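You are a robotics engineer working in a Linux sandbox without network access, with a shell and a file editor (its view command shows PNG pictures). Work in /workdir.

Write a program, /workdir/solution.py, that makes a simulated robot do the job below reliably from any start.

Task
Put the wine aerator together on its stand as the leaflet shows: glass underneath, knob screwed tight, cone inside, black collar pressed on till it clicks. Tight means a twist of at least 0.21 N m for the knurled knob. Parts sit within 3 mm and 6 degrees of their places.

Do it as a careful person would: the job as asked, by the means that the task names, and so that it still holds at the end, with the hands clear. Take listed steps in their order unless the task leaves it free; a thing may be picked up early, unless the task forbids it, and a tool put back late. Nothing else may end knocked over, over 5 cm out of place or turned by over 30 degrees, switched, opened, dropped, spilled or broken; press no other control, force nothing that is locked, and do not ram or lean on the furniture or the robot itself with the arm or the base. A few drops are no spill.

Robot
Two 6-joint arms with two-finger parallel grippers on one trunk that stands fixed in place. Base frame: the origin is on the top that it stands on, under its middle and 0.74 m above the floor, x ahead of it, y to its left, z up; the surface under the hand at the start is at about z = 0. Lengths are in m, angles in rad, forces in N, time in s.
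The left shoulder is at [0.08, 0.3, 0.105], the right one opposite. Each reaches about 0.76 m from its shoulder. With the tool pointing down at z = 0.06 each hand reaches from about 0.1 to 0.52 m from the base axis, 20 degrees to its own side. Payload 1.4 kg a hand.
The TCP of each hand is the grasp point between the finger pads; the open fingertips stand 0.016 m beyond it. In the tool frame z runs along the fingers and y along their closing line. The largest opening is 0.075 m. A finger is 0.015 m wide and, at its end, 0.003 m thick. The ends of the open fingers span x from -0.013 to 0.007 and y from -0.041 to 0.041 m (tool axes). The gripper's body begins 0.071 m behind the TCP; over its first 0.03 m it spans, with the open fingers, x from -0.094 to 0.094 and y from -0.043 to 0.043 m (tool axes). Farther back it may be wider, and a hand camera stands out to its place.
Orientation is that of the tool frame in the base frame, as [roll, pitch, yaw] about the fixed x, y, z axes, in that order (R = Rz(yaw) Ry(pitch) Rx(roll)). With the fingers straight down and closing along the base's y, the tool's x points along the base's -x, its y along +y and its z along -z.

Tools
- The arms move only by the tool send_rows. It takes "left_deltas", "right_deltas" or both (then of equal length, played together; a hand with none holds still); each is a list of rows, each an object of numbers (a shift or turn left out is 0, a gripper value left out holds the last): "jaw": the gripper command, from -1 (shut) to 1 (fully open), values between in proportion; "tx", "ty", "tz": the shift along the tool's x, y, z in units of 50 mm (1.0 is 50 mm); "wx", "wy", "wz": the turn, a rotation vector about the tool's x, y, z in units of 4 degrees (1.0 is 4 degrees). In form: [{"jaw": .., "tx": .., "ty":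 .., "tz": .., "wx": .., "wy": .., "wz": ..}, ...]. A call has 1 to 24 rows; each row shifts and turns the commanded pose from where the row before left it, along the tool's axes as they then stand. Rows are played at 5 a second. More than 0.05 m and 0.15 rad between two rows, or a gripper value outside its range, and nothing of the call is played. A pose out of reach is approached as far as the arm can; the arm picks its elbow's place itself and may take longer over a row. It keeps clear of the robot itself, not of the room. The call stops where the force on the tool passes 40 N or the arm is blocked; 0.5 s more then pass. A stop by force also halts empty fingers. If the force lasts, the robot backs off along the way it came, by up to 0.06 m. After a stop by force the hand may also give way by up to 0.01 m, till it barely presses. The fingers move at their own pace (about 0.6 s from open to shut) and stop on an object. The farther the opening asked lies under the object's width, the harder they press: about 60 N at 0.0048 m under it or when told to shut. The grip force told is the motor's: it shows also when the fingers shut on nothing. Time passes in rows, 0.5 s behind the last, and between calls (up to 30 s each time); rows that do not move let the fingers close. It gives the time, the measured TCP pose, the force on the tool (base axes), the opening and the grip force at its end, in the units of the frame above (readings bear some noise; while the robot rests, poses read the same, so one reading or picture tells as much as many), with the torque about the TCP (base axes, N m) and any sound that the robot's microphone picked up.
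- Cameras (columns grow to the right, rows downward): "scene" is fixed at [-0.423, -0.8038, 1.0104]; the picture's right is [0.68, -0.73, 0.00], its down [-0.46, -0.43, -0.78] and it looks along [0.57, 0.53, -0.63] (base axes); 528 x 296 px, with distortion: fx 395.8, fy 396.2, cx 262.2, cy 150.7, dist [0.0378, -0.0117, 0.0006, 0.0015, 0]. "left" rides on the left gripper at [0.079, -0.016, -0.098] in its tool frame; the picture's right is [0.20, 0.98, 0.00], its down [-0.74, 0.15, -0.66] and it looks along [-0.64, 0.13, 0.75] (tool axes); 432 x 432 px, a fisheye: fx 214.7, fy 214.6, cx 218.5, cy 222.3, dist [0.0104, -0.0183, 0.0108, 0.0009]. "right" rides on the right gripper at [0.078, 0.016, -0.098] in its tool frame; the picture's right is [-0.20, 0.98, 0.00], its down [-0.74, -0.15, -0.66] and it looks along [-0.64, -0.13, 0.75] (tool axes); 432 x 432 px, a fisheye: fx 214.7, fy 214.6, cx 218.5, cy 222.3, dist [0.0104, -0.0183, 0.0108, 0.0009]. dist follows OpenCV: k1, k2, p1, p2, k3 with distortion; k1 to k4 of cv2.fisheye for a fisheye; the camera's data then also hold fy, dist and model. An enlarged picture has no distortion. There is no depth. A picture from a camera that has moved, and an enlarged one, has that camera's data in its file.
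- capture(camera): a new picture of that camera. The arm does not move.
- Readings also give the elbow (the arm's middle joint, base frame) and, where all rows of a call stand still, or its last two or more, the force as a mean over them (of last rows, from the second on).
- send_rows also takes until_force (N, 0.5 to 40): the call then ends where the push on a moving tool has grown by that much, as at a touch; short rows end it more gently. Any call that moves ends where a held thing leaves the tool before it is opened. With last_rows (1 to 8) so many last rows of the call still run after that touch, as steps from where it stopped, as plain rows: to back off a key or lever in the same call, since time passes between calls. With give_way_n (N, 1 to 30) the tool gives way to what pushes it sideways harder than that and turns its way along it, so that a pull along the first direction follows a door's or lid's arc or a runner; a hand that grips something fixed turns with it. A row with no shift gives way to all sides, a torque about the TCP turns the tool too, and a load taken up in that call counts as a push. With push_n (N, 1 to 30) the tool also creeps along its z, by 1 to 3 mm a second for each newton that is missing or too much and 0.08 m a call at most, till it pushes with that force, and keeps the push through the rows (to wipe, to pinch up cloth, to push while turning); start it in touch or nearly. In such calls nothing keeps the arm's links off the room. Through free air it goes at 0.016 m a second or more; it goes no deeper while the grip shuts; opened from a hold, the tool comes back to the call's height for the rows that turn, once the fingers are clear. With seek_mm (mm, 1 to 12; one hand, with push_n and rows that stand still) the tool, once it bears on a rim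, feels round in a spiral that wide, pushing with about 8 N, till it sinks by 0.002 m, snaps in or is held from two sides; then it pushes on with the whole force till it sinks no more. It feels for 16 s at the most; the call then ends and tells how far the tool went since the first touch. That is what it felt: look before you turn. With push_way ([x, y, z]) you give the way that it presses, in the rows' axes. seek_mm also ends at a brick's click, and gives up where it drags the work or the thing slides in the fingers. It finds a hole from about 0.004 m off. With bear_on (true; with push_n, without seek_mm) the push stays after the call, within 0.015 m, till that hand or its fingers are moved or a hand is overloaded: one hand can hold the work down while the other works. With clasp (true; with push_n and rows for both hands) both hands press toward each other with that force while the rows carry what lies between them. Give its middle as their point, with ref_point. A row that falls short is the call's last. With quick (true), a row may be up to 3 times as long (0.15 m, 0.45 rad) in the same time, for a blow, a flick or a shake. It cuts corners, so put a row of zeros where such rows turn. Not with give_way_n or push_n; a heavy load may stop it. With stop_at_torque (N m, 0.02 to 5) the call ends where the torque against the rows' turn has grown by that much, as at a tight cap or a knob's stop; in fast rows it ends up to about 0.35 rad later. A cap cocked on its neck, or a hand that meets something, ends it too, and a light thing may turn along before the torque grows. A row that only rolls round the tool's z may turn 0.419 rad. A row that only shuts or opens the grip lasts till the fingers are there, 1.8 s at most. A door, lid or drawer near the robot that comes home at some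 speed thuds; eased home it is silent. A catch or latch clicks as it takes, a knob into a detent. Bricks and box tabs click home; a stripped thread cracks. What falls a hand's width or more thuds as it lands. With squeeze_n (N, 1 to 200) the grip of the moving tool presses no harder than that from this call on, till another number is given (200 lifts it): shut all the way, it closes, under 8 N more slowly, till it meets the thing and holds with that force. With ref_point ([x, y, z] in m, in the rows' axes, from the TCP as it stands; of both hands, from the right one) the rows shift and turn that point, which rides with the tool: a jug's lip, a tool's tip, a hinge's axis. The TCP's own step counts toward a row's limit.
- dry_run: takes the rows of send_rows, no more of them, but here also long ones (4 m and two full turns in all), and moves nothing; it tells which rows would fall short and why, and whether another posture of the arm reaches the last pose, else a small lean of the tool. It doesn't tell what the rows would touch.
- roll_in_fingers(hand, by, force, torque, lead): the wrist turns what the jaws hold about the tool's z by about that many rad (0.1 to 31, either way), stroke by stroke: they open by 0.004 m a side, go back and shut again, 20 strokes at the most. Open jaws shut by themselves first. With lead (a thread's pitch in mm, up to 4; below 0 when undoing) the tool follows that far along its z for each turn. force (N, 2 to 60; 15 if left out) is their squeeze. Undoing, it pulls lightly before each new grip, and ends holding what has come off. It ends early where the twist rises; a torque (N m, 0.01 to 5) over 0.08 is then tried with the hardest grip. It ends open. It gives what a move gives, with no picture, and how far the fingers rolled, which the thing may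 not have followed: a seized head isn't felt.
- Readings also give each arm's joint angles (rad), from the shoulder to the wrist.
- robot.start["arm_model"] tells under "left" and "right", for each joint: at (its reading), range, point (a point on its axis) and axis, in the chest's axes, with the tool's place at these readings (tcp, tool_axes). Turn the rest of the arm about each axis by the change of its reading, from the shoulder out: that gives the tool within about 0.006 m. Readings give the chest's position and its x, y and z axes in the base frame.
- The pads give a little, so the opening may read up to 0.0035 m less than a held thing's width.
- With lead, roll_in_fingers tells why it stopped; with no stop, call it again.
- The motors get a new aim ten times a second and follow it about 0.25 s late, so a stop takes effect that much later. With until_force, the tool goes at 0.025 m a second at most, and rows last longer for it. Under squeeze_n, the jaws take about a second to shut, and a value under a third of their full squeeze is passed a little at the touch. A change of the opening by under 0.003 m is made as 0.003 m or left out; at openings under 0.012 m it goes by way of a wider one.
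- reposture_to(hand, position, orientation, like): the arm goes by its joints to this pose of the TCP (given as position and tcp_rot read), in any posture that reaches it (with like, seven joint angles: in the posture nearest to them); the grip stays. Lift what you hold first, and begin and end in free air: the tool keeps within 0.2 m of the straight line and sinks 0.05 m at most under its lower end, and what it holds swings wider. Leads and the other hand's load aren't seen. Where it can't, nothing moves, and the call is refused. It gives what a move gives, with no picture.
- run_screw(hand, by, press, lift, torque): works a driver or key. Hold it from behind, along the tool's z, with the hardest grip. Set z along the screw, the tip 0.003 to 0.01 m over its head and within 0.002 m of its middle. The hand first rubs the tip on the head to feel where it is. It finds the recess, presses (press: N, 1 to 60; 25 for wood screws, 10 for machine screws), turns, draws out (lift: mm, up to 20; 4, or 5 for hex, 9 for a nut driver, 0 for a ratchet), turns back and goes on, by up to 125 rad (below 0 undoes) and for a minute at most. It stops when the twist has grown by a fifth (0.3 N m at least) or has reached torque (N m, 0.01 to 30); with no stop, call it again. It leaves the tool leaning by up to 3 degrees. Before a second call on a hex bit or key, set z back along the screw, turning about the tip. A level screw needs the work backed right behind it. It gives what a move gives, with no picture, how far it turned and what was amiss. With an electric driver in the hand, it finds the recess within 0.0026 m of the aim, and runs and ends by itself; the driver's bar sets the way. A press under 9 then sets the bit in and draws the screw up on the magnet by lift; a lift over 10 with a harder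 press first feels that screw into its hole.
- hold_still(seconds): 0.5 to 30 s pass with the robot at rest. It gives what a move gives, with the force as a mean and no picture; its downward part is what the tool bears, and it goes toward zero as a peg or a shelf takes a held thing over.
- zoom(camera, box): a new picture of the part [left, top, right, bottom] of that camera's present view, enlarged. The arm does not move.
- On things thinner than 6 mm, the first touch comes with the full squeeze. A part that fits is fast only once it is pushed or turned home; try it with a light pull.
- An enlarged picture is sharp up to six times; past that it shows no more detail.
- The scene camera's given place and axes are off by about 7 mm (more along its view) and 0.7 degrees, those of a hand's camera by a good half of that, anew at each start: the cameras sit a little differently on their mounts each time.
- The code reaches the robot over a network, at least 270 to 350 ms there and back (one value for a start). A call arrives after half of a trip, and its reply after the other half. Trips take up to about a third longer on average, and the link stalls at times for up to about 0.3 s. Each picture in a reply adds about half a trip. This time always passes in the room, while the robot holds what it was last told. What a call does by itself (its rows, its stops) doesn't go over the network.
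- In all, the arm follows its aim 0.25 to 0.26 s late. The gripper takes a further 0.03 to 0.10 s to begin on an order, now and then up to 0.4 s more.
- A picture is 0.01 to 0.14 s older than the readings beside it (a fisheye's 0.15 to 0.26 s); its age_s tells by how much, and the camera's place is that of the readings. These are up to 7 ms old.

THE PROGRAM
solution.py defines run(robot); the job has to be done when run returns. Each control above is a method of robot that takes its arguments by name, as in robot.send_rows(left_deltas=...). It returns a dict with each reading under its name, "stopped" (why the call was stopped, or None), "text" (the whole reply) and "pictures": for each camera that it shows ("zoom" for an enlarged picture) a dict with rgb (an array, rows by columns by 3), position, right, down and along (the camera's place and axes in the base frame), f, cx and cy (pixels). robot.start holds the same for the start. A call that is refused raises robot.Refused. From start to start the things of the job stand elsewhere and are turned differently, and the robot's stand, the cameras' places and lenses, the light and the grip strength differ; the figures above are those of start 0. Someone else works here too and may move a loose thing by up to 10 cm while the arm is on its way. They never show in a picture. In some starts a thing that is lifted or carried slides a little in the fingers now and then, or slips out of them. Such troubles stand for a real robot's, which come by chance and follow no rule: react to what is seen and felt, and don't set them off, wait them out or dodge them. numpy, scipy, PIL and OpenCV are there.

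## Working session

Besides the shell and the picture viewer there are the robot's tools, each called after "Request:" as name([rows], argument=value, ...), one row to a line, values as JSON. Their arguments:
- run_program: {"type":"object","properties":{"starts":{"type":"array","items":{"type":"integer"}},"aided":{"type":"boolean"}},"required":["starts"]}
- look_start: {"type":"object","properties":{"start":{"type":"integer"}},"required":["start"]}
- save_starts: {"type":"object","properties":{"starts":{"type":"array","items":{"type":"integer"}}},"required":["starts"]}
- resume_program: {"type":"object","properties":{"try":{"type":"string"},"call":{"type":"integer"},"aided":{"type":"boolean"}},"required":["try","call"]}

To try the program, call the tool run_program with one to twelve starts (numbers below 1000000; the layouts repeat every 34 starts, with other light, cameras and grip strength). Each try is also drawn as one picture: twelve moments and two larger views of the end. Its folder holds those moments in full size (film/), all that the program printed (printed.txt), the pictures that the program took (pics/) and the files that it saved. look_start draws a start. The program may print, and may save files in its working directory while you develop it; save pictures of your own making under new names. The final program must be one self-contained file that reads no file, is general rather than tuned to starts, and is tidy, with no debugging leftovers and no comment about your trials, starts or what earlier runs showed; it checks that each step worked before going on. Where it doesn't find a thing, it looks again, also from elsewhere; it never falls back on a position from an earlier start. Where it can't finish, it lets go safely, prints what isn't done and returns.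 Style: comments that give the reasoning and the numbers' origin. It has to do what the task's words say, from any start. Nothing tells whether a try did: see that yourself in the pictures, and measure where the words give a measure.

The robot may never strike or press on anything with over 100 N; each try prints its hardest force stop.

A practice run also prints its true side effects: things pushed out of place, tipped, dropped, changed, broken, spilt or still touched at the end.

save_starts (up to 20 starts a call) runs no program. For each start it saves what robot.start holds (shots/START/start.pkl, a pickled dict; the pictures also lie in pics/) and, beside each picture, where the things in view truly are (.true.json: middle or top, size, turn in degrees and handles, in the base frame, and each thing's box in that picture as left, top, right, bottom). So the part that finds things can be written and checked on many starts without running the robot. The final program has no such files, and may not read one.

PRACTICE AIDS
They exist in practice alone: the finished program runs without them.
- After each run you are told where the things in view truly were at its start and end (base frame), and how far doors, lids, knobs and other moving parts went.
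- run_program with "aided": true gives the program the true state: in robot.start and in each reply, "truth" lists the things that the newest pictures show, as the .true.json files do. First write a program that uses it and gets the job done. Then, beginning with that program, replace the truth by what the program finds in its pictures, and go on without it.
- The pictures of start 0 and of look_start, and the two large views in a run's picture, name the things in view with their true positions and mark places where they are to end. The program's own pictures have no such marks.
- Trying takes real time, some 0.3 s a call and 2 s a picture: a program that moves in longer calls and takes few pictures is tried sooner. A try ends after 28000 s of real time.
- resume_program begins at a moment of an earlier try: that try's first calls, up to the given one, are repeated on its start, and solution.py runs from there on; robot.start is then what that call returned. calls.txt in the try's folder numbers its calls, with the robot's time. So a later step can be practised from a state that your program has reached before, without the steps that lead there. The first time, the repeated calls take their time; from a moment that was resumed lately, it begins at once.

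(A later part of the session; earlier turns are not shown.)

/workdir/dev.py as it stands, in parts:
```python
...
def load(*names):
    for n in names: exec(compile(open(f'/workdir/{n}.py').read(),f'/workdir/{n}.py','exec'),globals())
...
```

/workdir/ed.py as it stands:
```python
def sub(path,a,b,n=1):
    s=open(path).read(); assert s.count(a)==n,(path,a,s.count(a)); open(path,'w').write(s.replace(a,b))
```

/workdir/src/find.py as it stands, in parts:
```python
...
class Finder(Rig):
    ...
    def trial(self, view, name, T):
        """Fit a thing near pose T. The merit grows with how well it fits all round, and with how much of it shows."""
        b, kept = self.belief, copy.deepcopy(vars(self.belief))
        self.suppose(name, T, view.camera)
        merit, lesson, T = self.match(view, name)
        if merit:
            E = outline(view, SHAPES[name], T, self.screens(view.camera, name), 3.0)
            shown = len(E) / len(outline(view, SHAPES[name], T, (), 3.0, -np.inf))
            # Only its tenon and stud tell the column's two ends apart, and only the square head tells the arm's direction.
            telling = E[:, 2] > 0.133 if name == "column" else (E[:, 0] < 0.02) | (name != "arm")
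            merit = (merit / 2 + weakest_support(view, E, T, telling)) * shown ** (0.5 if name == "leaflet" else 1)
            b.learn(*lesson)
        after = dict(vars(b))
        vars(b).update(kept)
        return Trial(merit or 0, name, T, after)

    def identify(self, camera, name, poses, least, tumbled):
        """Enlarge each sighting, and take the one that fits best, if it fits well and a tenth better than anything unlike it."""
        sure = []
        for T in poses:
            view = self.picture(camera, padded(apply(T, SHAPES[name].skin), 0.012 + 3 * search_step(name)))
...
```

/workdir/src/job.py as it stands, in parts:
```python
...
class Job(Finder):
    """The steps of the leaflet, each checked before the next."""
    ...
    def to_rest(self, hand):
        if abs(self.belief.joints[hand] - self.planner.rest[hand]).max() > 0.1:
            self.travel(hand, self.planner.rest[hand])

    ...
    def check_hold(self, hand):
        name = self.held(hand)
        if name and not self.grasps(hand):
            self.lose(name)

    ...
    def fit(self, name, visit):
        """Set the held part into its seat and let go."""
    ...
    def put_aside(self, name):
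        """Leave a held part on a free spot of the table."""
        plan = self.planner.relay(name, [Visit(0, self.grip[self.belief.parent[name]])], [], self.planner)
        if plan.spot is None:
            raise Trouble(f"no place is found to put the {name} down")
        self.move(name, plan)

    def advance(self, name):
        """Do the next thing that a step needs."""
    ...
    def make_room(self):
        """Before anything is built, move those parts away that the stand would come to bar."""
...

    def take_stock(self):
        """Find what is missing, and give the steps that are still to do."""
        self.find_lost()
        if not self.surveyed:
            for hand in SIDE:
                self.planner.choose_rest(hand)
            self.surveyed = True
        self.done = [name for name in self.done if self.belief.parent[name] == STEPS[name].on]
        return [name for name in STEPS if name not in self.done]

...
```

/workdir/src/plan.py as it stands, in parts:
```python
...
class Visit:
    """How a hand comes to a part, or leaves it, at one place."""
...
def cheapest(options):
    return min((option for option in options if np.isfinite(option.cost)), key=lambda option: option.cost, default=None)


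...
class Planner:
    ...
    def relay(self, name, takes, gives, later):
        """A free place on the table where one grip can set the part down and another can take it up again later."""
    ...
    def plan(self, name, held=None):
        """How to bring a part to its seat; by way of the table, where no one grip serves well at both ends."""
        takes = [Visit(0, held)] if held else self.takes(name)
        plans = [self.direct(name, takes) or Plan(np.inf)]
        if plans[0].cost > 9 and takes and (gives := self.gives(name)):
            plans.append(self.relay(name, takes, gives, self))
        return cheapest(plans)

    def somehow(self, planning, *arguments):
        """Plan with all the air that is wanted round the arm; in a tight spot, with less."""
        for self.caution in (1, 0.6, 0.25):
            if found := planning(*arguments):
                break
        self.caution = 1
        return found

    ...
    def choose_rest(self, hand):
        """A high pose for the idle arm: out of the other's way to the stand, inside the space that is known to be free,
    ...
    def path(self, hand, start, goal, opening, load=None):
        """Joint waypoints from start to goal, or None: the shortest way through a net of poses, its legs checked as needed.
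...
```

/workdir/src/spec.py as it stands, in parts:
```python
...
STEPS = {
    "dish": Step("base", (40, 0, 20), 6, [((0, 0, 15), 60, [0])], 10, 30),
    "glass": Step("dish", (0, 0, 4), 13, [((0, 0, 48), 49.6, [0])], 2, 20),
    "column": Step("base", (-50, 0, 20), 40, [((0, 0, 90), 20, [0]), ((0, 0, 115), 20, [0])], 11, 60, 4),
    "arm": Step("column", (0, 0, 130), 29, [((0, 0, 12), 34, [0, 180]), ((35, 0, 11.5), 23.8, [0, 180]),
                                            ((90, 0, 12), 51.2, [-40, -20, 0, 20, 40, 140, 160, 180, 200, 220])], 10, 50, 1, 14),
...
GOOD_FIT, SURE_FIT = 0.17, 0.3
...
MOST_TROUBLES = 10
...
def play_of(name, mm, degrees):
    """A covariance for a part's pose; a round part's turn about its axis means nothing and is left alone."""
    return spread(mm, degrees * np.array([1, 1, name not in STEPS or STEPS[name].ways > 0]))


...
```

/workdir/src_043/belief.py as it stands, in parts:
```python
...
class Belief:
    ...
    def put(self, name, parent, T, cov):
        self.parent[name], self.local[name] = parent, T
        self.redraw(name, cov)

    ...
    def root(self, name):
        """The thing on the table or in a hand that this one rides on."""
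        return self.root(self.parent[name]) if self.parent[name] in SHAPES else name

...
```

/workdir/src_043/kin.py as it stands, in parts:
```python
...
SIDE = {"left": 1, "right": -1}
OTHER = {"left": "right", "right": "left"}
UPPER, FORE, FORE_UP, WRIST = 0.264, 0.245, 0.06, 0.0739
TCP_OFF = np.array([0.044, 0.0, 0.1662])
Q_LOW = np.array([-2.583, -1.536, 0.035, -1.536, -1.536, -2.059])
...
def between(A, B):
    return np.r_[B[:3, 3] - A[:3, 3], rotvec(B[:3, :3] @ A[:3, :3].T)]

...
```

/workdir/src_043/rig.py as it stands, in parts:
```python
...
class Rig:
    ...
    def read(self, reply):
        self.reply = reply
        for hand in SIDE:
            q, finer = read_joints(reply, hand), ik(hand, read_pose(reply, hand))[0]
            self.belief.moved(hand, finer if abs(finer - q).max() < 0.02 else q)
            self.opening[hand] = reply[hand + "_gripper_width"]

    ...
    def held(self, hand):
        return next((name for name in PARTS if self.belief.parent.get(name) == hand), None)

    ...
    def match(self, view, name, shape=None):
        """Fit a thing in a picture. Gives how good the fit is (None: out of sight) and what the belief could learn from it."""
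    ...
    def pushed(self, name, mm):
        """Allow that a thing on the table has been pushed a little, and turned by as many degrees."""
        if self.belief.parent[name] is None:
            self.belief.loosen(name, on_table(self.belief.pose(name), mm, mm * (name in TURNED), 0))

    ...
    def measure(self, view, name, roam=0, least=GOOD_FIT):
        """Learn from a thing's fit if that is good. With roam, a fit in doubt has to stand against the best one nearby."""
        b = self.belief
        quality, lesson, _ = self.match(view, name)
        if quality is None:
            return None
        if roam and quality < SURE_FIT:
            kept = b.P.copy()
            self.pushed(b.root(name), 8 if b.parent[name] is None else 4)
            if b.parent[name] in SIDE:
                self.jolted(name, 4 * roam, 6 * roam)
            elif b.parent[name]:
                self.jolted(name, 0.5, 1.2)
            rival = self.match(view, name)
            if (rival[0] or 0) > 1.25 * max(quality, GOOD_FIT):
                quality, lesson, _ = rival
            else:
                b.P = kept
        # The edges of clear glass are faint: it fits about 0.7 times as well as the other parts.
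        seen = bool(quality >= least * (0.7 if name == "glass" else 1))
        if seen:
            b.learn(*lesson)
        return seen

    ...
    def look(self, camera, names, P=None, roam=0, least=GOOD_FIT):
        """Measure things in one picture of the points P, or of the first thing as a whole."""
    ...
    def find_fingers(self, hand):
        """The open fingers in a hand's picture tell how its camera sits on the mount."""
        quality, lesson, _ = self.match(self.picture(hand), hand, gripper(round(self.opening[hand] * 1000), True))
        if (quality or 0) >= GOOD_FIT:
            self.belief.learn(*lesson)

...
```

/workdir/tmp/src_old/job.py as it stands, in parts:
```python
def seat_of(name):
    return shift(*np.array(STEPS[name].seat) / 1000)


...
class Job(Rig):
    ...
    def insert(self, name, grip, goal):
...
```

```bash
cd /workdir && cat t39.py; cat > t49.py <<'E'
import re,glob,sys
import numpy as np
# rivals accepted: consecutive fits at same call, same camera/name
rows=[]
for f in sorted(glob.glob('runs/04[0-4]_start*/log.txt')):
    L=open(f).read().split('\n'); prev=None
    for l in L:
        m=re.match(r'\s+fit(\d+)@(\d+) (\w+) (\w+) q=([\d.]+) m=([\d.]+) n=(\d+) move \[(.*?)\] vs truth ?(\[.*\])?',l)
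        if not m: prev=None; continue
        cur=dict(i=int(m[1]),call=int(m[2]),cam=m[3],name=m[4],q=float(m[5]),m=float(m[6]),n=int(m[7]),move=np.array(m[8].split(),float),tr=np.array(m[9][1:-1].split(),float) if m[9] else None)
        if prev and all(prev[k]==cur[k] for k in('call','cam','name','n')) and prev['q']<.3 and cur['q']>1.25*max(prev['q'],.17) and cur['m']<30 and prev['call']>60:
            rows.append((f.split('/')[1],prev,cur))
        prev=cur
for r,p,c in rows:
    if p['q']>=.13: print(r,p['i'],p['cam'],p['name'],p['q'],c['q'],'n',p['n'],'m',c['m'],c['move'],p['tr'],c['tr'])
print(len(rows))
E
python t49.py
```

```text
from dev import *
import glob,collections
rows=collections.defaultdict(list)
for p in sorted(glob.glob('runs/04[02]_*/fits.pkl')):
    F=pickle.load(open(p,'rb'))
    for i,(a,b) in enumerate(zip(F,F[1:])):
        if a['call']==b['call'] and a['name']==b['name'] and np.allclose(a['T0'],b['T0']) and a['name'] in a['parent']:
            par=a['parent'][a['name']]; kind='held' if par in SIDE else 'table' if par is None else 'seated'
            q1=a['q']*(a['m']<30); q2=b['q']*(b['m']<30)
            acc=q2>1.25*max(q1,.17)
            d=between(a['T'],b['T']); d0=between(b['T0'],b['T'])
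            tilt=lambda T:np.degrees(np.arccos(np.clip(T[2,2],-1,1)))
            t=b['truth'].get(b['name'],{}).get('tilt')
            rows[kind].append((acc,p.split('/')[1],i+1,b['call'],b['view']['camera'],b['name'],round(q1,2),round(q2,2),b['n'],round(np.linalg.norm(d0[:3])*1000,1),round(np.degrees(np.linalg.norm(d0[3:])),1),round(tilt(b['T'])),t))
for k,r in rows.items():
    print(k,len(r),'accepted',sum(x[0] for x in r))
for k in ('seated',):
    for x in rows[k]:
        if x[0] and (x[10]>3 or x[9]>4): print(*x[1:])
print()
for x in rows['held']:
    if x[0]: print(*x[1:])
040_start12 325 right column 0.17 0.57 n 143 m 0.4 [-3.1 -0.6 -0.4 -0.3  1.3  0.1] [-1. -5. -1.] [-2. -5. -1.]
040_start12 331 right arm 0.23 0.39 n 196 m 0.5 [ 3.4  0.8  1.5  0.2 -0.3  0.2] [ 1. -5.  0.] [ 4. -3. -0.]
040_start12 333 right knob 0.19 0.39 n 60 m 0.5 [ 1.2 -1.4  2.4  1.5 -0.6  0.3] [ 3.  0. -0.] [ 4. -3.  1.]
040_start12 425 left body 0.25 0.47 n 36 m 0.0 [-0.4  0.3  0.  -0.1 -0.6  0.1] [ 2. -5. -2.] [ 1. -5. -2.]
040_start14 75 right glass 0.28 0.37 n 493 m 4.4 [-1.2  0.7  9.3 -0.2 -0.1  0. ] [ 6. -2.  1.] [3. 1. 9.]
040_start14 152 right column 0.22 0.32 n 127 m 0.1 [ 0.7  1.1 -1.   0.3  1.  -0.3] [-1.  2. -0.] [ 1.  2. -1.]
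040_start14 180 left column 0.26 0.39 n 78 m 0.0 [ 0.1 -0.   0.2  0.   0.   0.3] [-1.  1.  0.] [-1.  1.  0.]
040_start14 357 right body 0.29 0.37 n 182 m 0.2 [-0.3 -1.   0.9 -0.3 -0.5 -0. ] [0. 3. 0.] [-0.  2.  1.]
040_start14 401 right collar 0.27 0.34 n 364 m 0.1 [ 0.6  0.7 -0.5 -0.   0.6  0. ] [-2.  1.  2.] [-2.  1.  1.]
040_start15 176 right column 0.2 0.7 n 34 m 0.7 [ 5.1 -0.1  0.1  0.  -2.5 -0.4] [ 5. -2. -1.] [ 6. -2. -1.]
040_start15 180 right column 0.29 0.39 n 44 m 0.2 [-2.6  0.6 -0.1 -0.1  1.2 -0.4] [ 5. -4.  0.] [ 5. -2. -1.]
040_start15 263 right column 0.29 0.37 n 70 m 0.1 [-0.4 -0.  -1.2 -0.8  0.1  0.1] [ 5. -3.  0.] [ 5. -2. -1.]
040_start15 277 right column 0.22 0.28 n 65 m 0.0 [-0.3  0.2 -0.7 -0.4  0.  -0. ] [ 5. -2. -0.] [ 5. -1. -1.]
040_start15 347 right column 0.14 0.24 n 27 m 0.1 [-0.7 -0.  -0.  -0.1 -1.5  0.3] [ 5. -1. -0.] [ 2. -1. -0.]
040_start15 356 right column 0.2 0.33 n 33 m 0.0 [-0.7  0.6 -0.3  0.2  0.3 -0.3] [ 2. -1. -1.] [ 2. -0. -1.]
040_start15 473 left collar 0.26 0.6 n 170 m 2.0 [-3.4  3.8  0.9 -0.2  0.7  0. ] [ 6. -3. -1.] [3. 0. 1.]
040_start15 478 left collar 0.29 0.4 n 231 m 0.3 [ 1.1 -1.  -0.7  0.8  0.2  0. ] [ 4. -1.  1.] [ 5. -1.  1.]
040_start15 495 left body 0.25 0.52 n 37 m 0.1 [ 0.9  0.1 -0.   1.2  0.3  0.2] [ 5. -3. -1.] [ 6. -4. -1.]
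040_start16 142 right column 0.24 0.32 n 55 m 0.0 [ 0.2 -0.8 -0.1  0.   0.2  0.2] [ 7. -5. -1.] [ 8. -5. -1.]
040_start16 197 right column 0.17 0.29 n 49 m 0.0 [ 0.1  0.1  0.3  0.   0.  -0.3] [ 8. -6. -1.] [ 8. -5. -0.]
040_start16 424 left body 0.27 0.4 n 31 m 0.0 [-0.2  0.6  0.  -0.1 -0.6  0.2] [ 8. -8. -3.] [ 7. -8. -3.]
040_start17 80 left glass 0.21 0.27 n 391 m 0.4 [ 1.5 -3.   0.8 -1.7 -1.1 -0.7] [3. 4. 0.] [3. 4. 0.]
040_start17 186 left column 0.26 0.34 n 109 m 0.3 [-3.  -0.5 -0.4  0.5  1.3  0.2] [ 2. -2.  1.] [ 1. -1. -1.]
040_start17 196 left column 0.29 0.37 n 118 m 0.1 [ 0.9  1.3  1.3  0.3 -0.8 -0.6] [ 1. -1. -1.] [ 1. -1.  1.]
040_start17 366 left knob 0.2 0.29 n 73 m 0.1 [ 0.4  0.7  0.7 -1.4  1.  -0.2] [ 4. -2.  1.] [ 5. -1.  2.]
040_start18 229 right column 0.21 0.27 n 75 m 0.1 [-0.4  0.3 -0.3  0.4  0.2 -1.5] [-20.  -3.  -0.] [-20.  -3.  -0.]
040_start18 249 right column 0.24 0.31 n 80 m 0.0 [ 0.  -0.6 -0.6  0.4 -0.1  0.1] [-19.  -4.  -1.] [-19.  -5.  -2.]
040_start18 258 right column 0.23 0.32 n 79 m 0.1 [-0.2 -0.9 -0.6 -0.5  0.1 -0.7] [-19.  -4.  -1.] [-19.  -4.  -2.]
040_start18 275 right column 0.2 0.33 n 71 m 0.1 [-0.1 -0.6 -1.3  0.2  0.1 -0.7] [-19.  -4.  -3.] [-19.  -5.  -4.]
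040_start18 284 right column 0.18 0.29 n 75 m 0.1 [-0.3 -0.6 -1.   0.   0.1 -1.4] [-18.  -5.  -3.] [-19.  -5.  -4.]
040_start18 301 right column 0.2 0.34 n 67 m 0.8 [ 0.9 -1.9 -2.9 -1.9 -0.9 -0.1] [-18.  -6.  -5.] [-19.  -6.  -8.]
040_start18 351 right column 0.17 0.24 n 36 m 0.0 [-0.  -0.5 -0.4 -0.1 -0.1 -0.2] [-20.  -5. -11.] [-20.  -5. -11.]
040_start18 382 right column 0.22 0.5 n 126 m 1.6 [ 2.7 -0.4  0.2 -0.7 -0.3  9. ] [-22.  -3. -10.] [-20.  -2. -10.]
040_start18 389 right arm 0.15 0.29 n 284 m 0.4 [-0.5  0.2 -0.3  2.1  0.8 -3.8] [-20.  -2. -12.] [-18.  -3. -11.]
040_start18 461 right cone 0.29 0.38 n 49 m 0.1 [ 0.5 -0.5  0.3 -0.9 -0.8  0. ] [-19.  -4.   1.] [-19.  -4.   2.]
040_start19 184 right column 0.22 0.28 n 122 m 0.2 [ 1.4  0.3 -1.7 -0.1  0.3 -0.2] [-3. -3. -1.] [-2. -2. -3.]
040_start20 93 left glass 0.17 0.24 n 370 m 0.3 [ 1.9 -2.3  0.5 -1.9 -1.3 -0.7] [ 6. -1.  0.] [ 6. -1.  0.]
040_start20 222 left column 0.19 0.24 n 100 m 0.1 [ 0.2  0.5 -0.9  1.2  0.2 -0.3] [5. 0. 0.] [ 5. -0. -1.]
040_start20 238 left column 0.25 0.32 n 254 m 0.1 [-0.5  1.1  0.1 -0.1  0.   0.9] [4. 1. 1.] [4. 1. 0.]
040_start20 462 right collar 0.27 0.37 n 271 m 0.7 [-0.2 -0.   1.3  1.6 -2.5 -0. ] [ 4. -1.  0.] [ 3. -1.  1.]
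040_start20 467 right body 0.27 0.35 n 73 m 0.1 [ 0.2  0.7 -1.2  0.3  0.6  0.1] [ 6.  1. -1.] [ 6.  2. -2.]
040_start20 469 right collar 0.25 0.32 n 319 m 0.2 [ 0.5 -0.1 -0.4 -1.3  0.5  0. ] [ 5. -0.  0.] [ 5. -0. -0.]
040_start21 99 right glass 0.29 0.41 n 229 m 0.6 [ 0.4  0.3 -2.7  0.7 -1.1 -0. ] [ 0. -2.  1.] [ 0. -2. -1.]
040_start21 209 left column 0.27 0.43 n 96 m 0.0 [ 0.4 -0.3 -0.1  0.  -0.1 -0.1] [ 1. -0.  1.] [ 2. -1. -0.]
040_start22 113 left glass 0.19 0.25 n 197 m 0.2 [ 0.1 -0.1  0.7 -1.2 -0.9  0. ] [ 3. -5.  1.] [ 3. -4.  2.]
040_start22 118 left glass 0.22 0.3 n 378 m 0.3 [ 2.9 -1.2 -0.3 -0.5 -0.4 -0.3] [ 4. -4. -0.] [ 4. -5. -0.]
042_start24 107 left column 0.25 0.34 n 210 m 0.4 [-0.4  0.2 -2.4  0.1  0.7  0.1] [-1. -5.  1.] [-0. -5. -0.]
042_start24 169 right column 0.22 0.35 n 71 m 0.4 [-0.9  3.1 -0.8 -1.6  2.1  0.7] [-4. -5. -2.] [-2.  1. -2.]
042_start24 196 right column 0.28 0.36 n 111 m 0.3 [ 2.2 -2.5 -1.  -1.4 -0.5 -1.3] [-4. -4.  0.] [-2. -5. -1.]
042_start24 355 left arm 0.22 0.3 n 385 m 0.1 [-0.1 -0.2 -0.3  0.3  1.2 -0.1] [-2. -2. -2.] [-2. -4. -1.]
042_start25 184 right column 0.27 0.34 n 114 m 0.1 [-0.6  0.8 -0.  -0.1  0.7 -1.9] [-6.  1.  0.] [-6.  1. -0.]
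042_start25 203 right column 0.17 0.27 n 82 m 0.1 [ 0.6  0.5  0.7  0.3 -0.4  1.7] [-7. -1. -2.] [-6. -0.  0.]
042_start25 385 left arm 0.29 0.39 n 223 m 0.6 [ 0.2 -1.5 -3.1  0.2  0.   1.3] [-4. -0. -1.] [-4. -0. -1.]
042_start26 319 left glass 0.27 0.37 n 361 m 0.3 [-0.1 -2.4 -0.5 -2.1 -0.2  0.1] [-8. -2. -1.] [-8. -2. -1.]
042_start26 350 left glass 0.21 0.27 n 286 m 2.2 [-1.   1.3  6.1  0.8  0.7 -0. ] [-8.  2. 10.] [-8.  2. 15.]
042_start26 362 left glass 0.22 0.29 n 290 m 1.9 [ 4.2 -3.  -1.4 -2.8 -4.3  0.1] [-8.  2. 10.] [-6.  1.  8.]
042_start26 367 left glass 0.17 0.24 n 385 m 6.5 [-4.7  3.4 -8.4  4.4  5.3  0.1] [-6. -1. 10.] [-7. -1.  1.]
042_start26 502 right column 0.2 0.35 n 124 m 0.2 [ 0.7  0.2 -1.4 -1.   1.   0.1] [-6.  1. -1.] [-3.  2. -2.]
042_start26 593 right column 0.29 0.41 n 112 m 0.1 [ 1.   0.1 -0.9 -0.2  0.2  0.7] [-5.  1. -3.] [-4.  1. -4.]
042_start26 648 right column 0.24 0.31 n 125 m 0.1 [ 1.2 -1.  -0.6 -0.5  0.2  0.4] [-4.  1. -4.] [-3.  1. -4.]
042_start26 655 right column 0.27 0.36 n 133 m 0.3 [-0.9  1.7  2.1  0.8 -0.4 -1.5] [-5.  1. -2.] [-4.  2. -2.]
042_start26 679 right column 0.25 0.35 n 136 m 0.3 [ 0.1 -0.6  1.9 -0.  -0.8  1.5] [-4.  1. -3.] [-5.  0. -1.]
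042_start26 683 right column 0.24 0.31 n 141 m 0.1 [-2.  -0.  -0.4 -0.4  1.  -0. ] [-6.  0. -2.] [-6.  0. -2.]
042_start27 230 right column 0.27 0.4 n 127 m 0.2 [-2.2 -0.1 -0.9 -0.9  0.8  0.5] [-3.  0. -1.] [-3.  0. -1.]
042_start27 234 right column 0.27 0.36 n 131 m 0.1 [-0.4 -0.1 -0.9 -0.4  0.6  0.5] [-3.  1. -1.] [-2.  1. -2.]
042_start27 248 right column 0.13 0.24 n 82 m 1.0 [ 0.   1.  -4.4 -0.6  1.1 -0.9] [-3. -0. -2.] [-1.  2. -6.]
042_start27 398 left arm 0.28 0.38 n 407 m 0.3 [-0.7 -2.7 -1.  -0.1 -1.2  0.1] [-1. -1. -2.] [-2. -3. -2.]
042_start28 142 right glass 0.23 0.29 n 199 m 0.3 [ 0.2  0.2 -1.5  0.4 -1.  -0. ] [-4. 11.  0.] [-4. 11. -1.]
042_start28 224 left column 0.28 0.41 n 114 m 0.1 [-0.1  1.1  1.2  0.4  0.4 -0.3] [-6.  9. -1.] [-6.  9. -0.]
042_start29 171 right column 0.23 0.29 n 123 m 0.1 [-0.4 -0.3 -0.5 -0.5  0.4 -1.6] [-2. -2. -0.] [-2. -2. -1.]
042_start29 178 right column 0.26 0.38 n 79 m 0.0 [ 0.2 -0.2 -0.  -0.5 -0.   0.2] [-1. -1. -0.] [-1. -1. -1.]
042_start30 90 left glass 0.19 0.25 n 387 m 0.1 [ 0.7 -1.6 -0.3 -0.9 -0.5  0.1] [ 7.  2. -0.] [ 7.  2. -0.]
042_start30 163 left column 0.21 0.28 n 128 m 0.1 [ 0.3  0.1 -0.7  0.7  0.1 -1.7] [ 5.  2. -1.] [ 6.  1. -2.]
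042_start30 179 left column 0.13 0.29 n 75 m 0.2 [ 0.7 -1.6 -1.6  0.1  0.1  0.7] [ 5.  2. -2.] [ 6. -0. -3.]
042_start31 211 left column 0.15 0.26 n 32 m 0.1 [-0.6  0.  -0.2 -0.   1.7 -0. ] [-4.  5. -1.] [-1.  5. -1.]
042_start31 235 right column 0.28 0.37 n 111 m 0.2 [ 2.4  1.4  0.7  0.8 -0.7  0.8] [-2.  5. -1.] [-2.  5. -1.]
042_start31 247 right column 0.22 0.28 n 63 m 0.0 [-0.4 -0.5  0.3 -0.   0.  -0.9] [-4.  4. -2.] [-3.  4. -0.]
042_start31 345 left column 0.18 0.23 n 50 m 0.0 [-0.2 -0.2 -0.1 -0.1  0.1  0.4] [-4.  1.  2.] [-4.  1.  1.]
042_start32 394 right arm 0.28 0.39 n 180 m 0.3 [ 1.2 -0.3 -1.7 -1.   0.8  0.9] [0. 3. 1.] [0. 3. 1.]
042_start32 463 left collar 0.26 0.52 n 138 m 0.3 [-1.8  1.7  0.3  0.4  0.7 -0. ] [ 0.  4. -1.] [-1.  6. -0.]
042_start33 178 right column 0.22 0.29 n 130 m 0.1 [ 1.2 -0.5  0.  -1.1  0.4 -0.6] [1. 1. 0.] [ 2.  2. -0.]
042_start33 182 right column 0.18 0.29 n 123 m 0.1 [-0.9  0.1  1.3  0.6 -0.4 -0.2] [0. 1. 1.] [-0.  0.  2.]
042_start33 345 right column 0.26 0.61 n 131 m 0.4 [-3.2  0.8 -0.9  0.3  1.2  0.3] [-1. -0.  2.] [-2.  1.  1.]
042_start35 140 right glass 0.29 0.38 n 251 m 0.3 [ 0.4 -0.2  0.5 -1.  -2.1  0. ] [-18.   2.   1.] [-19.   2.   1.]
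042_start35 177 left column 0.21 0.31 n 173 m 0.7 [ 0.2 -1.7  4.8  0.7  0.9  0.7] [-17.   1.   7.] [-17.   0.   8.]
042_start35 179 left column 0.19 0.24 n 177 m 0.1 [ 3.2 -1.8 -1.2 -0.5 -1.   0.1] [-19. -12.  16.] [-18. -12.  15.]
042_start35 185 left column 0.23 0.37 n 313 m 4.1 [11.3 -7.1  2.9 -0.2 -0.1 -5. ] [-32.  -7.   2.] [-21. -13.   3.]
042_start35 315 left column 0.27 0.42 n 115 m 0.3 [ 0.2  0.1  1.5 -0.4 -0.2 -2.3] [-11.  -3.   0.] [-11.  -2.   2.]
042_start35 322 left arm 0.27 0.38 n 665 m 2.6 [ 2.3 -0.6 -2.1  5.8 -5.1  5.8] [-9. -1.  1.] [-11.   0.   5.]
042_start35 326 left knob 0.17 0.28 n 213 m 2.4 [ 3.9 11.   3.8 -3.1  3.   0.2] [-11.  -2.   3.] [-11.  -2.   3.]
042_start35 328 left arm 0.18 0.33 n 302 m 4.4 [-0.8  1.5  4.2 -8.7  7.1 -5.4] [-15.   1.   3.] [-12.  -2.   2.]
042_start35 331 left knob 0.18 0.26 n 234 m 0.4 [ 2.1 -3.2 -0.7 -1.7 -0.2  0.9] [-11.  -1.  -2.] [-12.  -2.  -2.]
042_start35 351 left arm 0.23 0.29 n 687 m 2.0 [ 3.1  0.8 -1.8  4.7 -4.3  5.1] [-4. -0. -1.] [-6.  2.  3.]
042_start35 483 left knob 0.23 0.29 n 240 m 0.1 [ 0.2  0.1  1.1  0.9  0.4 -0. ] [-1. -2.  0.] [-1. -2.  0.]
042_start35 492 left knob 0.23 0.32 n 234 m 0.3 [-2.4  0.1  1.4 -1.4 -0.7 -0.5] [-3. -2.  0.] [-4. -2.  0.]
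042_start35 589 left arm 0.28 0.37 n 340 m 0.3 [-0.5  1.9 -0.1  1.4  0.8  1.7] [-5.  1. -1.] [-6.  4. -0.]
042_start35 621 left knob 0.21 0.27 n 228 m 0.1 [ 1.7  0.7  0.1  1.  -0.7  0.2] [-4. -0. -1.] [-4.  0. -1.]
042_start35 630 left column 0.26 0.64 n 138 m 0.4 [-1.9  1.4 -0.5  0.8  1.2  2. ] [-9. -1. -0.] [-9. -1. -0.]
042_start35 637 left arm 0.18 0.27 n 491 m 0.6 [-1.6 -3.2  0.3 -1.6 -2.1 -0.8] [-16.  -2.  -3.] [-17.  -6.  -2.]
042_start35 640 left knob 0.23 0.32 n 235 m 0.2 [ 1.1 -1.7 -0.4 -1.4 -0.6  0.6] [-15.  -1.  -2.] [-14.  -3.  -1.]
042_start35 750 left cone 0.28 0.55 n 47 m 0.6 [-1.8  3.6 -0.2  3.9  1.7 -0.1] [-15.  -0.   1.] [-16.   2.   1.]
042_start47 96 left glass 0.17 0.22 n 412 m 0.1 [-0.2 -1.5 -0.2 -1.4 -0.8 -0.4] [-12.   6.  -0.] [-12.   6.  -0.]
042_start47 98 left glass 0.21 0.39 n 419 m 9.4 [ 2.4 -9.  -5.7  0.5 13.7 -0.8] [-13.   6.   0.] [-1. -3. -7.]
043_start102 171 left arm 0.14 0.4 n 325 m 0.4 [ 4.   1.1 -2.3 -1.8  0.5 -3. ] [-8. -0. -0.] [-6.  0. -1.]
043_start102 203 right column 0.16 0.28 n 139 m 0.3 [ 2.   0.8  0.  -0.4  0.1 -0.1] [-5.  1. -1.] [-3.  2. -1.]
043_start103 98 left column 0.24 0.31 n 223 m 1.9 [12.2 -0.4  4.9  0.1 -0.8  3.2] [-14.  -9.   7.] [ -7. -14.   4.]
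043_start103 136 left column 0.26 0.35 n 136 m 0.5 [ 0.4 -0.7 -0.1 -1.1 -0.2  0.1] [-17.   2.   1.] [-16.   2.   1.]
043_start104 193 left column 0.19 0.24 n 140 m 0.1 [-0.2 -0.  -0.2 -0.2 -0.1 -0.2] [ 7.  1. -0.] [ 6.  1. -0.]
043_start105 225 left column 0.23 0.29 n 89 m 0.1 [-0.   0.6  0.   0.2  0.  -1.1] [-2. -2.  2.] [-2. -2.  2.]
043_start105 292 right arm 0.29 0.41 n 476 m 0.2 [-0.2  0.2 -0.2 -0.2  0.2  0.9] [-3. -2. -0.] [-2. -2.  0.]
043_start105 373 left cone 0.27 0.41 n 88 m 0.2 [-1.1  1.7  0.2  0.4  0.2 -0. ] [-1. -3.  0.] [-2. -1.  0.]
043_start107 172 left column 0.28 0.37 n 184 m 0.3 [-0.6  1.2  0.1  0.1  0.4  1. ] [-7. -7. -1.] [-7. -6. -2.]
043_start108 388 right collar 0.26 0.46 n 162 m 0.3 [-0.8 -1.2  1.   0.7 -0.4  0. ] [-3. -1.  1.] [-4. -2.  1.]
043_start109 160 left column 0.14 0.32 n 83 m 1.1 [ 1.3 -0.5 -1.  -0.2  0.3 -3.3] [-4. -2. -1.] [-2. -2. -2.]
043_start109 168 left column 0.17 0.22 n 66 m 0.3 [ 0.5  2.1 -0.   0.3 -0.5  1.8] [-2. -3. -1.] [-3. -1. -1.]
043_start109 170 left arm 0.14 0.3 n 849 m 0.4 [ 1.8  0.6  4.8 -2.6 -2.1  1.2] [-3. -1. -1.] [-2. -1. -0.]
043_start109 187 right column 0.24 0.38 n 94 m 0.3 [-1.6 -0.  -0.1  0.4  0.   0.2] [-4. -1. -1.] [-5. -2. -1.]
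043_start109 263 left arm 0.21 0.36 n 514 m 20.2 [-0.1  0.1 -3.5  0.8  1.2 -0.4] [-3. -3.  3.] [-3. -3.  2.]
043_start109 535 left knob 0.28 0.36 n 242 m 1.3 [ 1.8  0.7  1.3 -1.  -1.   0.9] [-2. -4.  5.] [-2. -4.  5.]
043_start109 548 left arm 0.27 0.34 n 311 m 2.0 [-0.5  4.4  0.3 -1.4  0.3  0.5] [-5. -2.  1.] [-4. -1.  1.]
043_start113 106 left column 0.19 0.37 n 181 m 1.7 [13.2 -2.6  0.4 -1.4 -6.4 -0.3] [1. 4. 3.] [5. 4. 3.]
044_start114 409 right arm 0.28 0.36 n 245 m 1.0 [-0.3  0.6 -0.3  0.1 -1.2 -0.2] [-1. -3. -2.] [-1. -3. -1.]
044_start114 455 right arm 0.2 0.31 n 368 m 0.7 [ 0.5  3.9 -0.5 -0.  -0.2 -3.2] [ 0. -4. -1.] [ 0. -2. -1.]
044_start117 372 left arm 0.26 0.37 n 286 m 1.2 [-5.2  1.1  0.2  0.4 -0.5  2.7] [ 6. -4. -2.] [ 4. -3. -1.]
044_start117 453 left collar 0.27 0.36 n 278 m 0.3 [ 1.2 -1.1  0.2 -0.1 -0.1  0. ] [ 3. -1. -0.] [ 4. -1. -0.]
044_start119 127 left column 0.29 0.37 n 113 m 0.3 [ 0.2  0.2  0.7 -0.1 -0.1  1. ] [ 1.  0. -0.] [ 2. -0.  0.]
044_start119 130 left column 0.22 0.31 n 38 m 0.0 [0.7 0.2 0.  0.1 0.  0.1] [ 2. -0. -0.] [ 2. -0. -0.]
044_start119 162 left column 0.17 0.25 n 109 m 0.2 [ 0.8 -1.   0.1  0.4  0.1  0.3] [ 3. -1.  1.] [ 4. -2.  0.]
044_start120 171 right column 0.24 0.31 n 115 m 0.3 [-0.7  0.4 -0.3  0.2  0.6 -0.9] [-21.  -6.  -0.] [-22.  -6.  -0.]
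044_start121 299 left arm 0.23 0.34 n 216 m 8.0 [ 0.3  0.5 -1.3  2.8  0.   1.4] [ 0. -5. -2.] [ 2. -4. -6.]
044_start122 93 left column 0.24 0.34 n 193 m 1.2 [ 3.8 -8.9 -2.4 -4.7 -2.1  0.1] [ 5. -2.  8.] [ 6. -4.  5.]
044_start122 136 right arm 0.13 0.37 n 465 m 0.6 [ 1.2  0.5 -7.4  2.2 -3.9 -0. ] [5. 1. 3.] [ 6.  1. -1.]
044_start122 155 right column 0.29 0.41 n 81 m 2.3 [-5.1  3.4  0.  -0.2 -0.8 -4.2] [ 6.  0. -1.] [-0.  4. -0.]
044_start122 165 right column 0.13 0.45 n 154 m 16.1 [ 4.4  2.4  0.1  0.7 -5.7 -3.1] [ 1.  4. -0.] [-3.  6. -1.]
044_start122 175 right column 0.24 0.45 n 195 m 11.1 [ 7.2 -6.1  0.2 -2.5 -2.3  0.1] [-0.  5. -1.] [ 4.  3. -2.]
044_start122 269 left column 0.16 0.22 n 106 m 0.1 [ 0.4 -0.2 -0.1  0.2 -0.1 -0.4] [6. 1. 0.] [ 7.  0. -0.]
044_start123 171 left column 0.24 0.49 n 44 m 0.4 [ 1.  -0.6  0.1  0.1 -0.5  1.9] [1. 0. 0.] [ 2. -0. -0.]
044_start123 392 right collar 0.26 0.48 n 150 m 0.6 [-1.8 -1.3  1.1  0.3 -0.1  0. ] [-0. -2. -0.] [-2. -3.  1.]
044_start123 410 right body 0.24 0.31 n 32 m 0.1 [-0.8 -0.7  0.   0.1 -0.   0.3] [ 1.  1. -3.] [ 0.  0. -3.]
044_start128 410 right collar 0.29 0.54 n 144 m 0.4 [-0.9 -0.9  1.   0.9 -0.9 -0. ] [-5. -2.  0.] [-6. -3.  1.]
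158
```

```bash
cd /workdir && cp -r src src_044 && cat ed.py && for n in 120 130 140 150; do echo $n $(cat src/*.py | awk -v n=$n 'length>n' | wc -l); done; python -m black --version; python -m pyflakes --version; python -m pycodestyle --version; python -m ruff --version; python --version
```

```text
def sub(path,a,b,n=1):
    s=open(path).read(); assert s.count(a)==n,(path,a,s.count(a)); open(path,'w').write(s.replace(a,b))
120 97
130 36
140 10
150 5
Python 3.13.15
python3.13: No module named black
python3.13: No module named pyflakes
python3.13: No module named pycodestyle
python3.13: No module named ruff
```

```bash
cd /workdir && cat > tmp/f1.py <<'E'
import sys; sys.path.insert(0,'/workdir')
from ed import sub
sub('src/rig.py','''            self.pushed(b.root(name), 8 if b.parent[name] is None else 4)
''','''            # A scrap of outline that already fits fairly must not drag the whole stand along.
            self.pushed(b.root(name), 8 if b.parent[name] is None else 4 if quality < GOOD_FIT else 1)
''')
sub('src/find.py','''                    vars(b).update(kept)

    def find_lost''','''                    vars(b).update(kept)
        if "cone" in self.lost and b.parent.get("collar") == "body":
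            # The collar shuts the cone in and hides it.
            b.put("cone", "body", seat_of("cone"), play_of("cone", 1, 2))
            del self.lost["cone"]

    def find_lost''')
sub('src/plan.py','''    def somehow(self''','''    def aside(self, name, grip):
        """How to leave a held part on any free spot of the table."""
        return cheapest([self.relay(name, [Visit(0, grip)], [], self)])

    def somehow(self''')
sub('src/job.py','''        plan = self.planner.relay(name, [Visit(0, self.grip[self.belief.parent[name]])], [], self.planner)
        if plan.spot is None:
''','''        plan = self.planner.somehow(self.planner.aside, name, self.grip[self.belief.parent[name]])
        if plan is None:
''')
s=open('src/job.py').read()
i=s.index('    def take_stock(self):')
s=s[:i]+'''    def go_on(self):
        """Find what is missing, and work on the first step that is still to do."""
        self.find_lost()
        if not self.surveyed:
            for hand in SIDE:
                self.planner.choose_rest(hand)
            self.surveyed = True
        self.make_room()
        if self.undone():
            self.advance(self.undone()[0])

    def undone(self):
        """The steps that were never finished, or whose part has left its seat since."""
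        return [name for name, step in STEPS.items() if name not in self.done or self.belief.parent.get(name) != step.on]

    def clear(self, hand):
        """Empty a hand and take it away from the stand."""
        if name := self.held(hand):
            self.put_aside(name)
        self.to_rest(hand)

    def attempt(self, action, *arguments):
        """Tell whether an action goes well. If not, say why, and feel what the hands still hold."""
        try:
            action(*arguments)
        except Trouble as trouble:
            print(f"Trouble: {trouble}.")
            for hand in SIDE:
                self.check_hold(hand)
            return False
        return True

    def report(self):
        """Say what is not done, and what no camera sees in its place any more now that the hands are clear."""
        undone = self.undone()
        unseen = [name for name in STEPS if name not in (*undone, "cone")
                  and not any(self.look(camera, [name], roam=1)[name] for camera in CAMERAS)]
        print(f"Not done: {', '.join(undone)}." if undone else "All steps are done.")
        if unseen:
            print(f"Not seen in place at the end: {', '.join(unseen)}.")

    def work(self):
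        for hand in SIDE:
            self.find_fingers(hand)
        troubles = 0
        # A step takes two rounds, to place its part and to finish it, and one more if the part is set down between.
        for _ in range(4 * len(STEPS) + 2 * MOST_TROUBLES):
            troubles += not self.attempt(self.go_on)
            if not self.undone() or troubles > MOST_TROUBLES:
                break
        for hand in SIDE:
            for _ in range(3):
                if self.attempt(self.clear, hand):
                    break
        self.attempt(self.report)


def run(robot):
    Job(robot).work()
'''
open('src/job.py','w').write(s)
E
python tmp/f1.py; grep -n 'self.done\|"scene", \*SIDE' src/*.py
```

```text
src/find.py:209:                seen = [self.look(camera, [name], least=0.22 * strictness)[name] for camera in ("scene", *SIDE)]
src/find.py:227:        wanted, fresh, cameras = 1 / (1 + (away / 0.13) ** 3), np.ones(len(SPOTS), bool), ("scene", *SIDE)
src/job.py:11:        self.done, self.unchecked, self.surveyed = [], list(STEPS)[3:], False
src/job.py:380:        self.done.append(name)
src/job.py:406:        return [name for name, step in STEPS.items() if name not in self.done or self.belief.parent.get(name) != step.on]
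```

```bash
cd /workdir && cat > tmp/f2.py <<'E'
import sys; sys.path.insert(0,'/workdir')
from ed import sub
sub('src/job.py','''            self.surveyed = True
        self.make_room()
''','''            self.surveyed = True
        self.done = [name for name in self.done if name not in self.undone()]
        self.make_room()
''')
sub('src/job.py','''                break
        for hand in SIDE:
            for _ in range(3):
''','''                break
        self.attempt(self.find_lost)
        for hand in SIDE:
            for _ in range(3):
''')
sub('src/find.py','("scene", *SIDE)','CAMERAS',2)
sub('src/kin.py','''OTHER = {"left": "right", "right": "left"}
''','''OTHER = {"left": "right", "right": "left"}
CAMERAS = ("scene", "left", "right")
''')
E
python tmp/f2.py; cp -r src tmp/src_ref; python - <<'E'
import pickle
s=pickle.load(open('/workdir/shots/0/start.pkl','rb'))
m=s['arm_model']['left']
print(type(m), m.keys() if hasattr(m,'keys') else '')
for j in m['joints']: print(j)
print({k:v for k,v in m.items() if k!='joints'})
E
cat dev.py | head -30; grep -n "clear=\|\.free\b\|rotvec\|def " src/kin.py | head -5; grep -c . src/*.py
```

```text
<class 'dict'> dict_keys(['at', 'range', 'point', 'axis', 'slides', 'tcp', 'tool_axes'])
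import sys,pickle,os
from sheet import sheet
def load(*names):
    for n in names: exec(compile(open(f'/workdir/{n}.py').read(),f'/workdir/{n}.py','exec'),globals())
load('src/kin','src/cam','exp/util')
def rect(v,T,xr,yr,ppm=5,grid=10,gamma=0.7):
    """picture of the plane z=0 of frame T, x right, y up, in mm"""
    xs=np.arange(xr[0],xr[1],1/ppm); ys=np.arange(yr[1],yr[0],-1/ppm)
    X,Y=np.meshgrid(xs,ys); u=v.project(apply(T,np.stack([X,Y,0*X],-1).reshape(-1,3)/1000)).reshape(X.shape+(2,)).astype(np.float32)
    im=cv2.remap(v.rgb,u[...,0],u[...,1],cv2.INTER_CUBIC); im=(255*(im/255)**gamma).astype(np.uint8); o=im.copy()
    for x in range(int(np.ceil(xr[0]/grid))*grid,int(xr[1]),grid):
        c=int(round((x-xr[0])*ppm)); o[:,c]=(0,255,255); cv2.putText(im,str(x),(c+2,12),0,0.4,(0,0,255),1); cv2.putText(o,str(x),(c+2,12),0,0.4,(0,0,255),1)
    for y in range(int(np.ceil(yr[0]/grid+1e-6))*grid,int(yr[1]),grid):
        c=int(round((yr[1]-y)*ppm)); o[c]=(0,255,255); cv2.putText(im,str(y),(0,c-2),0,0.4,(0,0,255),1); cv2.putText(o,str(y),(0,c-2),0,0.4,(0,0,255),1)
    return cv2.addWeighted(im,0.7,o,0.3,0)
load('src/shape','src/parts','src/body','src/spec','src/fit','src/belief','src/plan','src/rig','src/spot','src/find','src/job')
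def truth_pose(t,name):
    s=SHAPES[name]; R=turn(2,np.radians(t['yaw']))
    if name=='column' and t['tilt']>45: R=R@turn(1,-np.pi/2)
    return pose(p=t['centre'])@R@pose(p=-s.middle)
def overlay(v,items,k=2,gamma=0.7,others=()):
    im=cv2.resize((255*(v.rgb/255)**gamma).astype(np.uint8),None,fx=k,fy=k,interpolation=cv2.INTER_CUBIC)
    for i,(s,T) in enumerate(items):
        E=outline(v,s,T,others,3.0); u=(v.project(apply(T,E[:,:3]))+0.5)*k-0.5
        for p in u: cv2.circle(im,(int(p[0]*16),int(p[1]*16)),12,[(0,255,0),(255,0,255),(0,255,255),(255,128,0)][i%4],-1,cv2.LINE_AA,4)
    return im
def cam_cov(v,T,pos=0.004,ang=0.05):
    # uncertainty of a thing's pose that follows from the camera's
    d=T[:3,3]-v.T[:3,3]; A=np.eye(6); A[:3,3:]=-np.cross(np.eye(3),d)
    return A@np.diag([pos**2]*3+[ang**2]*3)@A.T
17:def unit(v):
21:def rot(v):
22:    return Rotation.from_rotvec(v).as_matrix()
24:def rotvec(R):
25:    return Rotation.from_matrix(R).as_rotvec()
src/belief.py:85
src/body.py:69
src/cam.py:45
src/find.py:225
src/fit.py:151
src/job.py:402
src/kin.py:104
src/parts.py:20
src/plan.py:306
src/rig.py:201
src/shape.py:102
src/spec.py:59
src/spot.py:115Traceback (most recent call last):
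  File "<stdin>", line 5, in <module>
KeyError: 'joints'
```

```bash
cd /workdir && python - <<'E'
import pickle
s=pickle.load(open('/workdir/shots/0/start.pkl','rb'))
for k,v in s['arm_model']['left'].items(): print(k,v)
E
python - <<'E'
# names defined but never used in src
import re,glob,ast
s=''.join(open(f'/workdir/src/{n}.py').read() for n in 'kin cam shape parts body spec fit belief plan rig spot find job'.split())
t=ast.parse(s)
names=set()
for n in ast.walk(t):
    if isinstance(n,(ast.FunctionDef,ast.ClassDef)): names.add(n.name)
    if isinstance(n,ast.Name) and isinstance(n.ctx,ast.Store): names.add(n.id)
    if isinstance(n,ast.Attribute) and isinstance(n.ctx,ast.Store): names.add(n.attr)
    if isinstance(n,ast.arg): names.add(n.arg)
print([n for n in sorted(names) if len(re.findall(r'\b'+n+r'\b',s))<2])
E
```

```text
at [0.00925, 0.43843, 0.0, 1.3275, 1.37864, 1.55771, 0.01065]
range [[-2.58309, 3.01942], [-1.53589, 2.05949], [0.0, 0.0], [0.03491, 3.05433], [-1.53589, 1.53589], [0.03491, 3.10669], [-2.05949, 2.05949]]
point [[0.06, 0.3, -0.0409], [0.08, 0.2998, 0.0], [0.08, 0.2998, 0.0], [0.1921, 0.2988, 0.2391], [0.444, 0.2964, 0.2504], [0.4833, 0.2961, 0.1763], [0.4437, 0.296, 0.1411]]
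axis [[0.0, 0.0, -1.0], [0.0092, 1.0, 0.0], [0.0, 0.0, 0.0], [0.0092, 1.0, 0.0], [0.0092, 1.0, 0.0], [1.0, -0.0092, -0.003], [0.0032, 0.013, 0.9999]]
slides [False, False, False, False, False, False, False]
tcp [0.3993, 0.2942, 0.0103]
tool_axes [[-1.0, -0.0015, 0.0032], [-0.0016, 0.9999, -0.013], [-0.0032, -0.013, -0.9999]]
['run']
```

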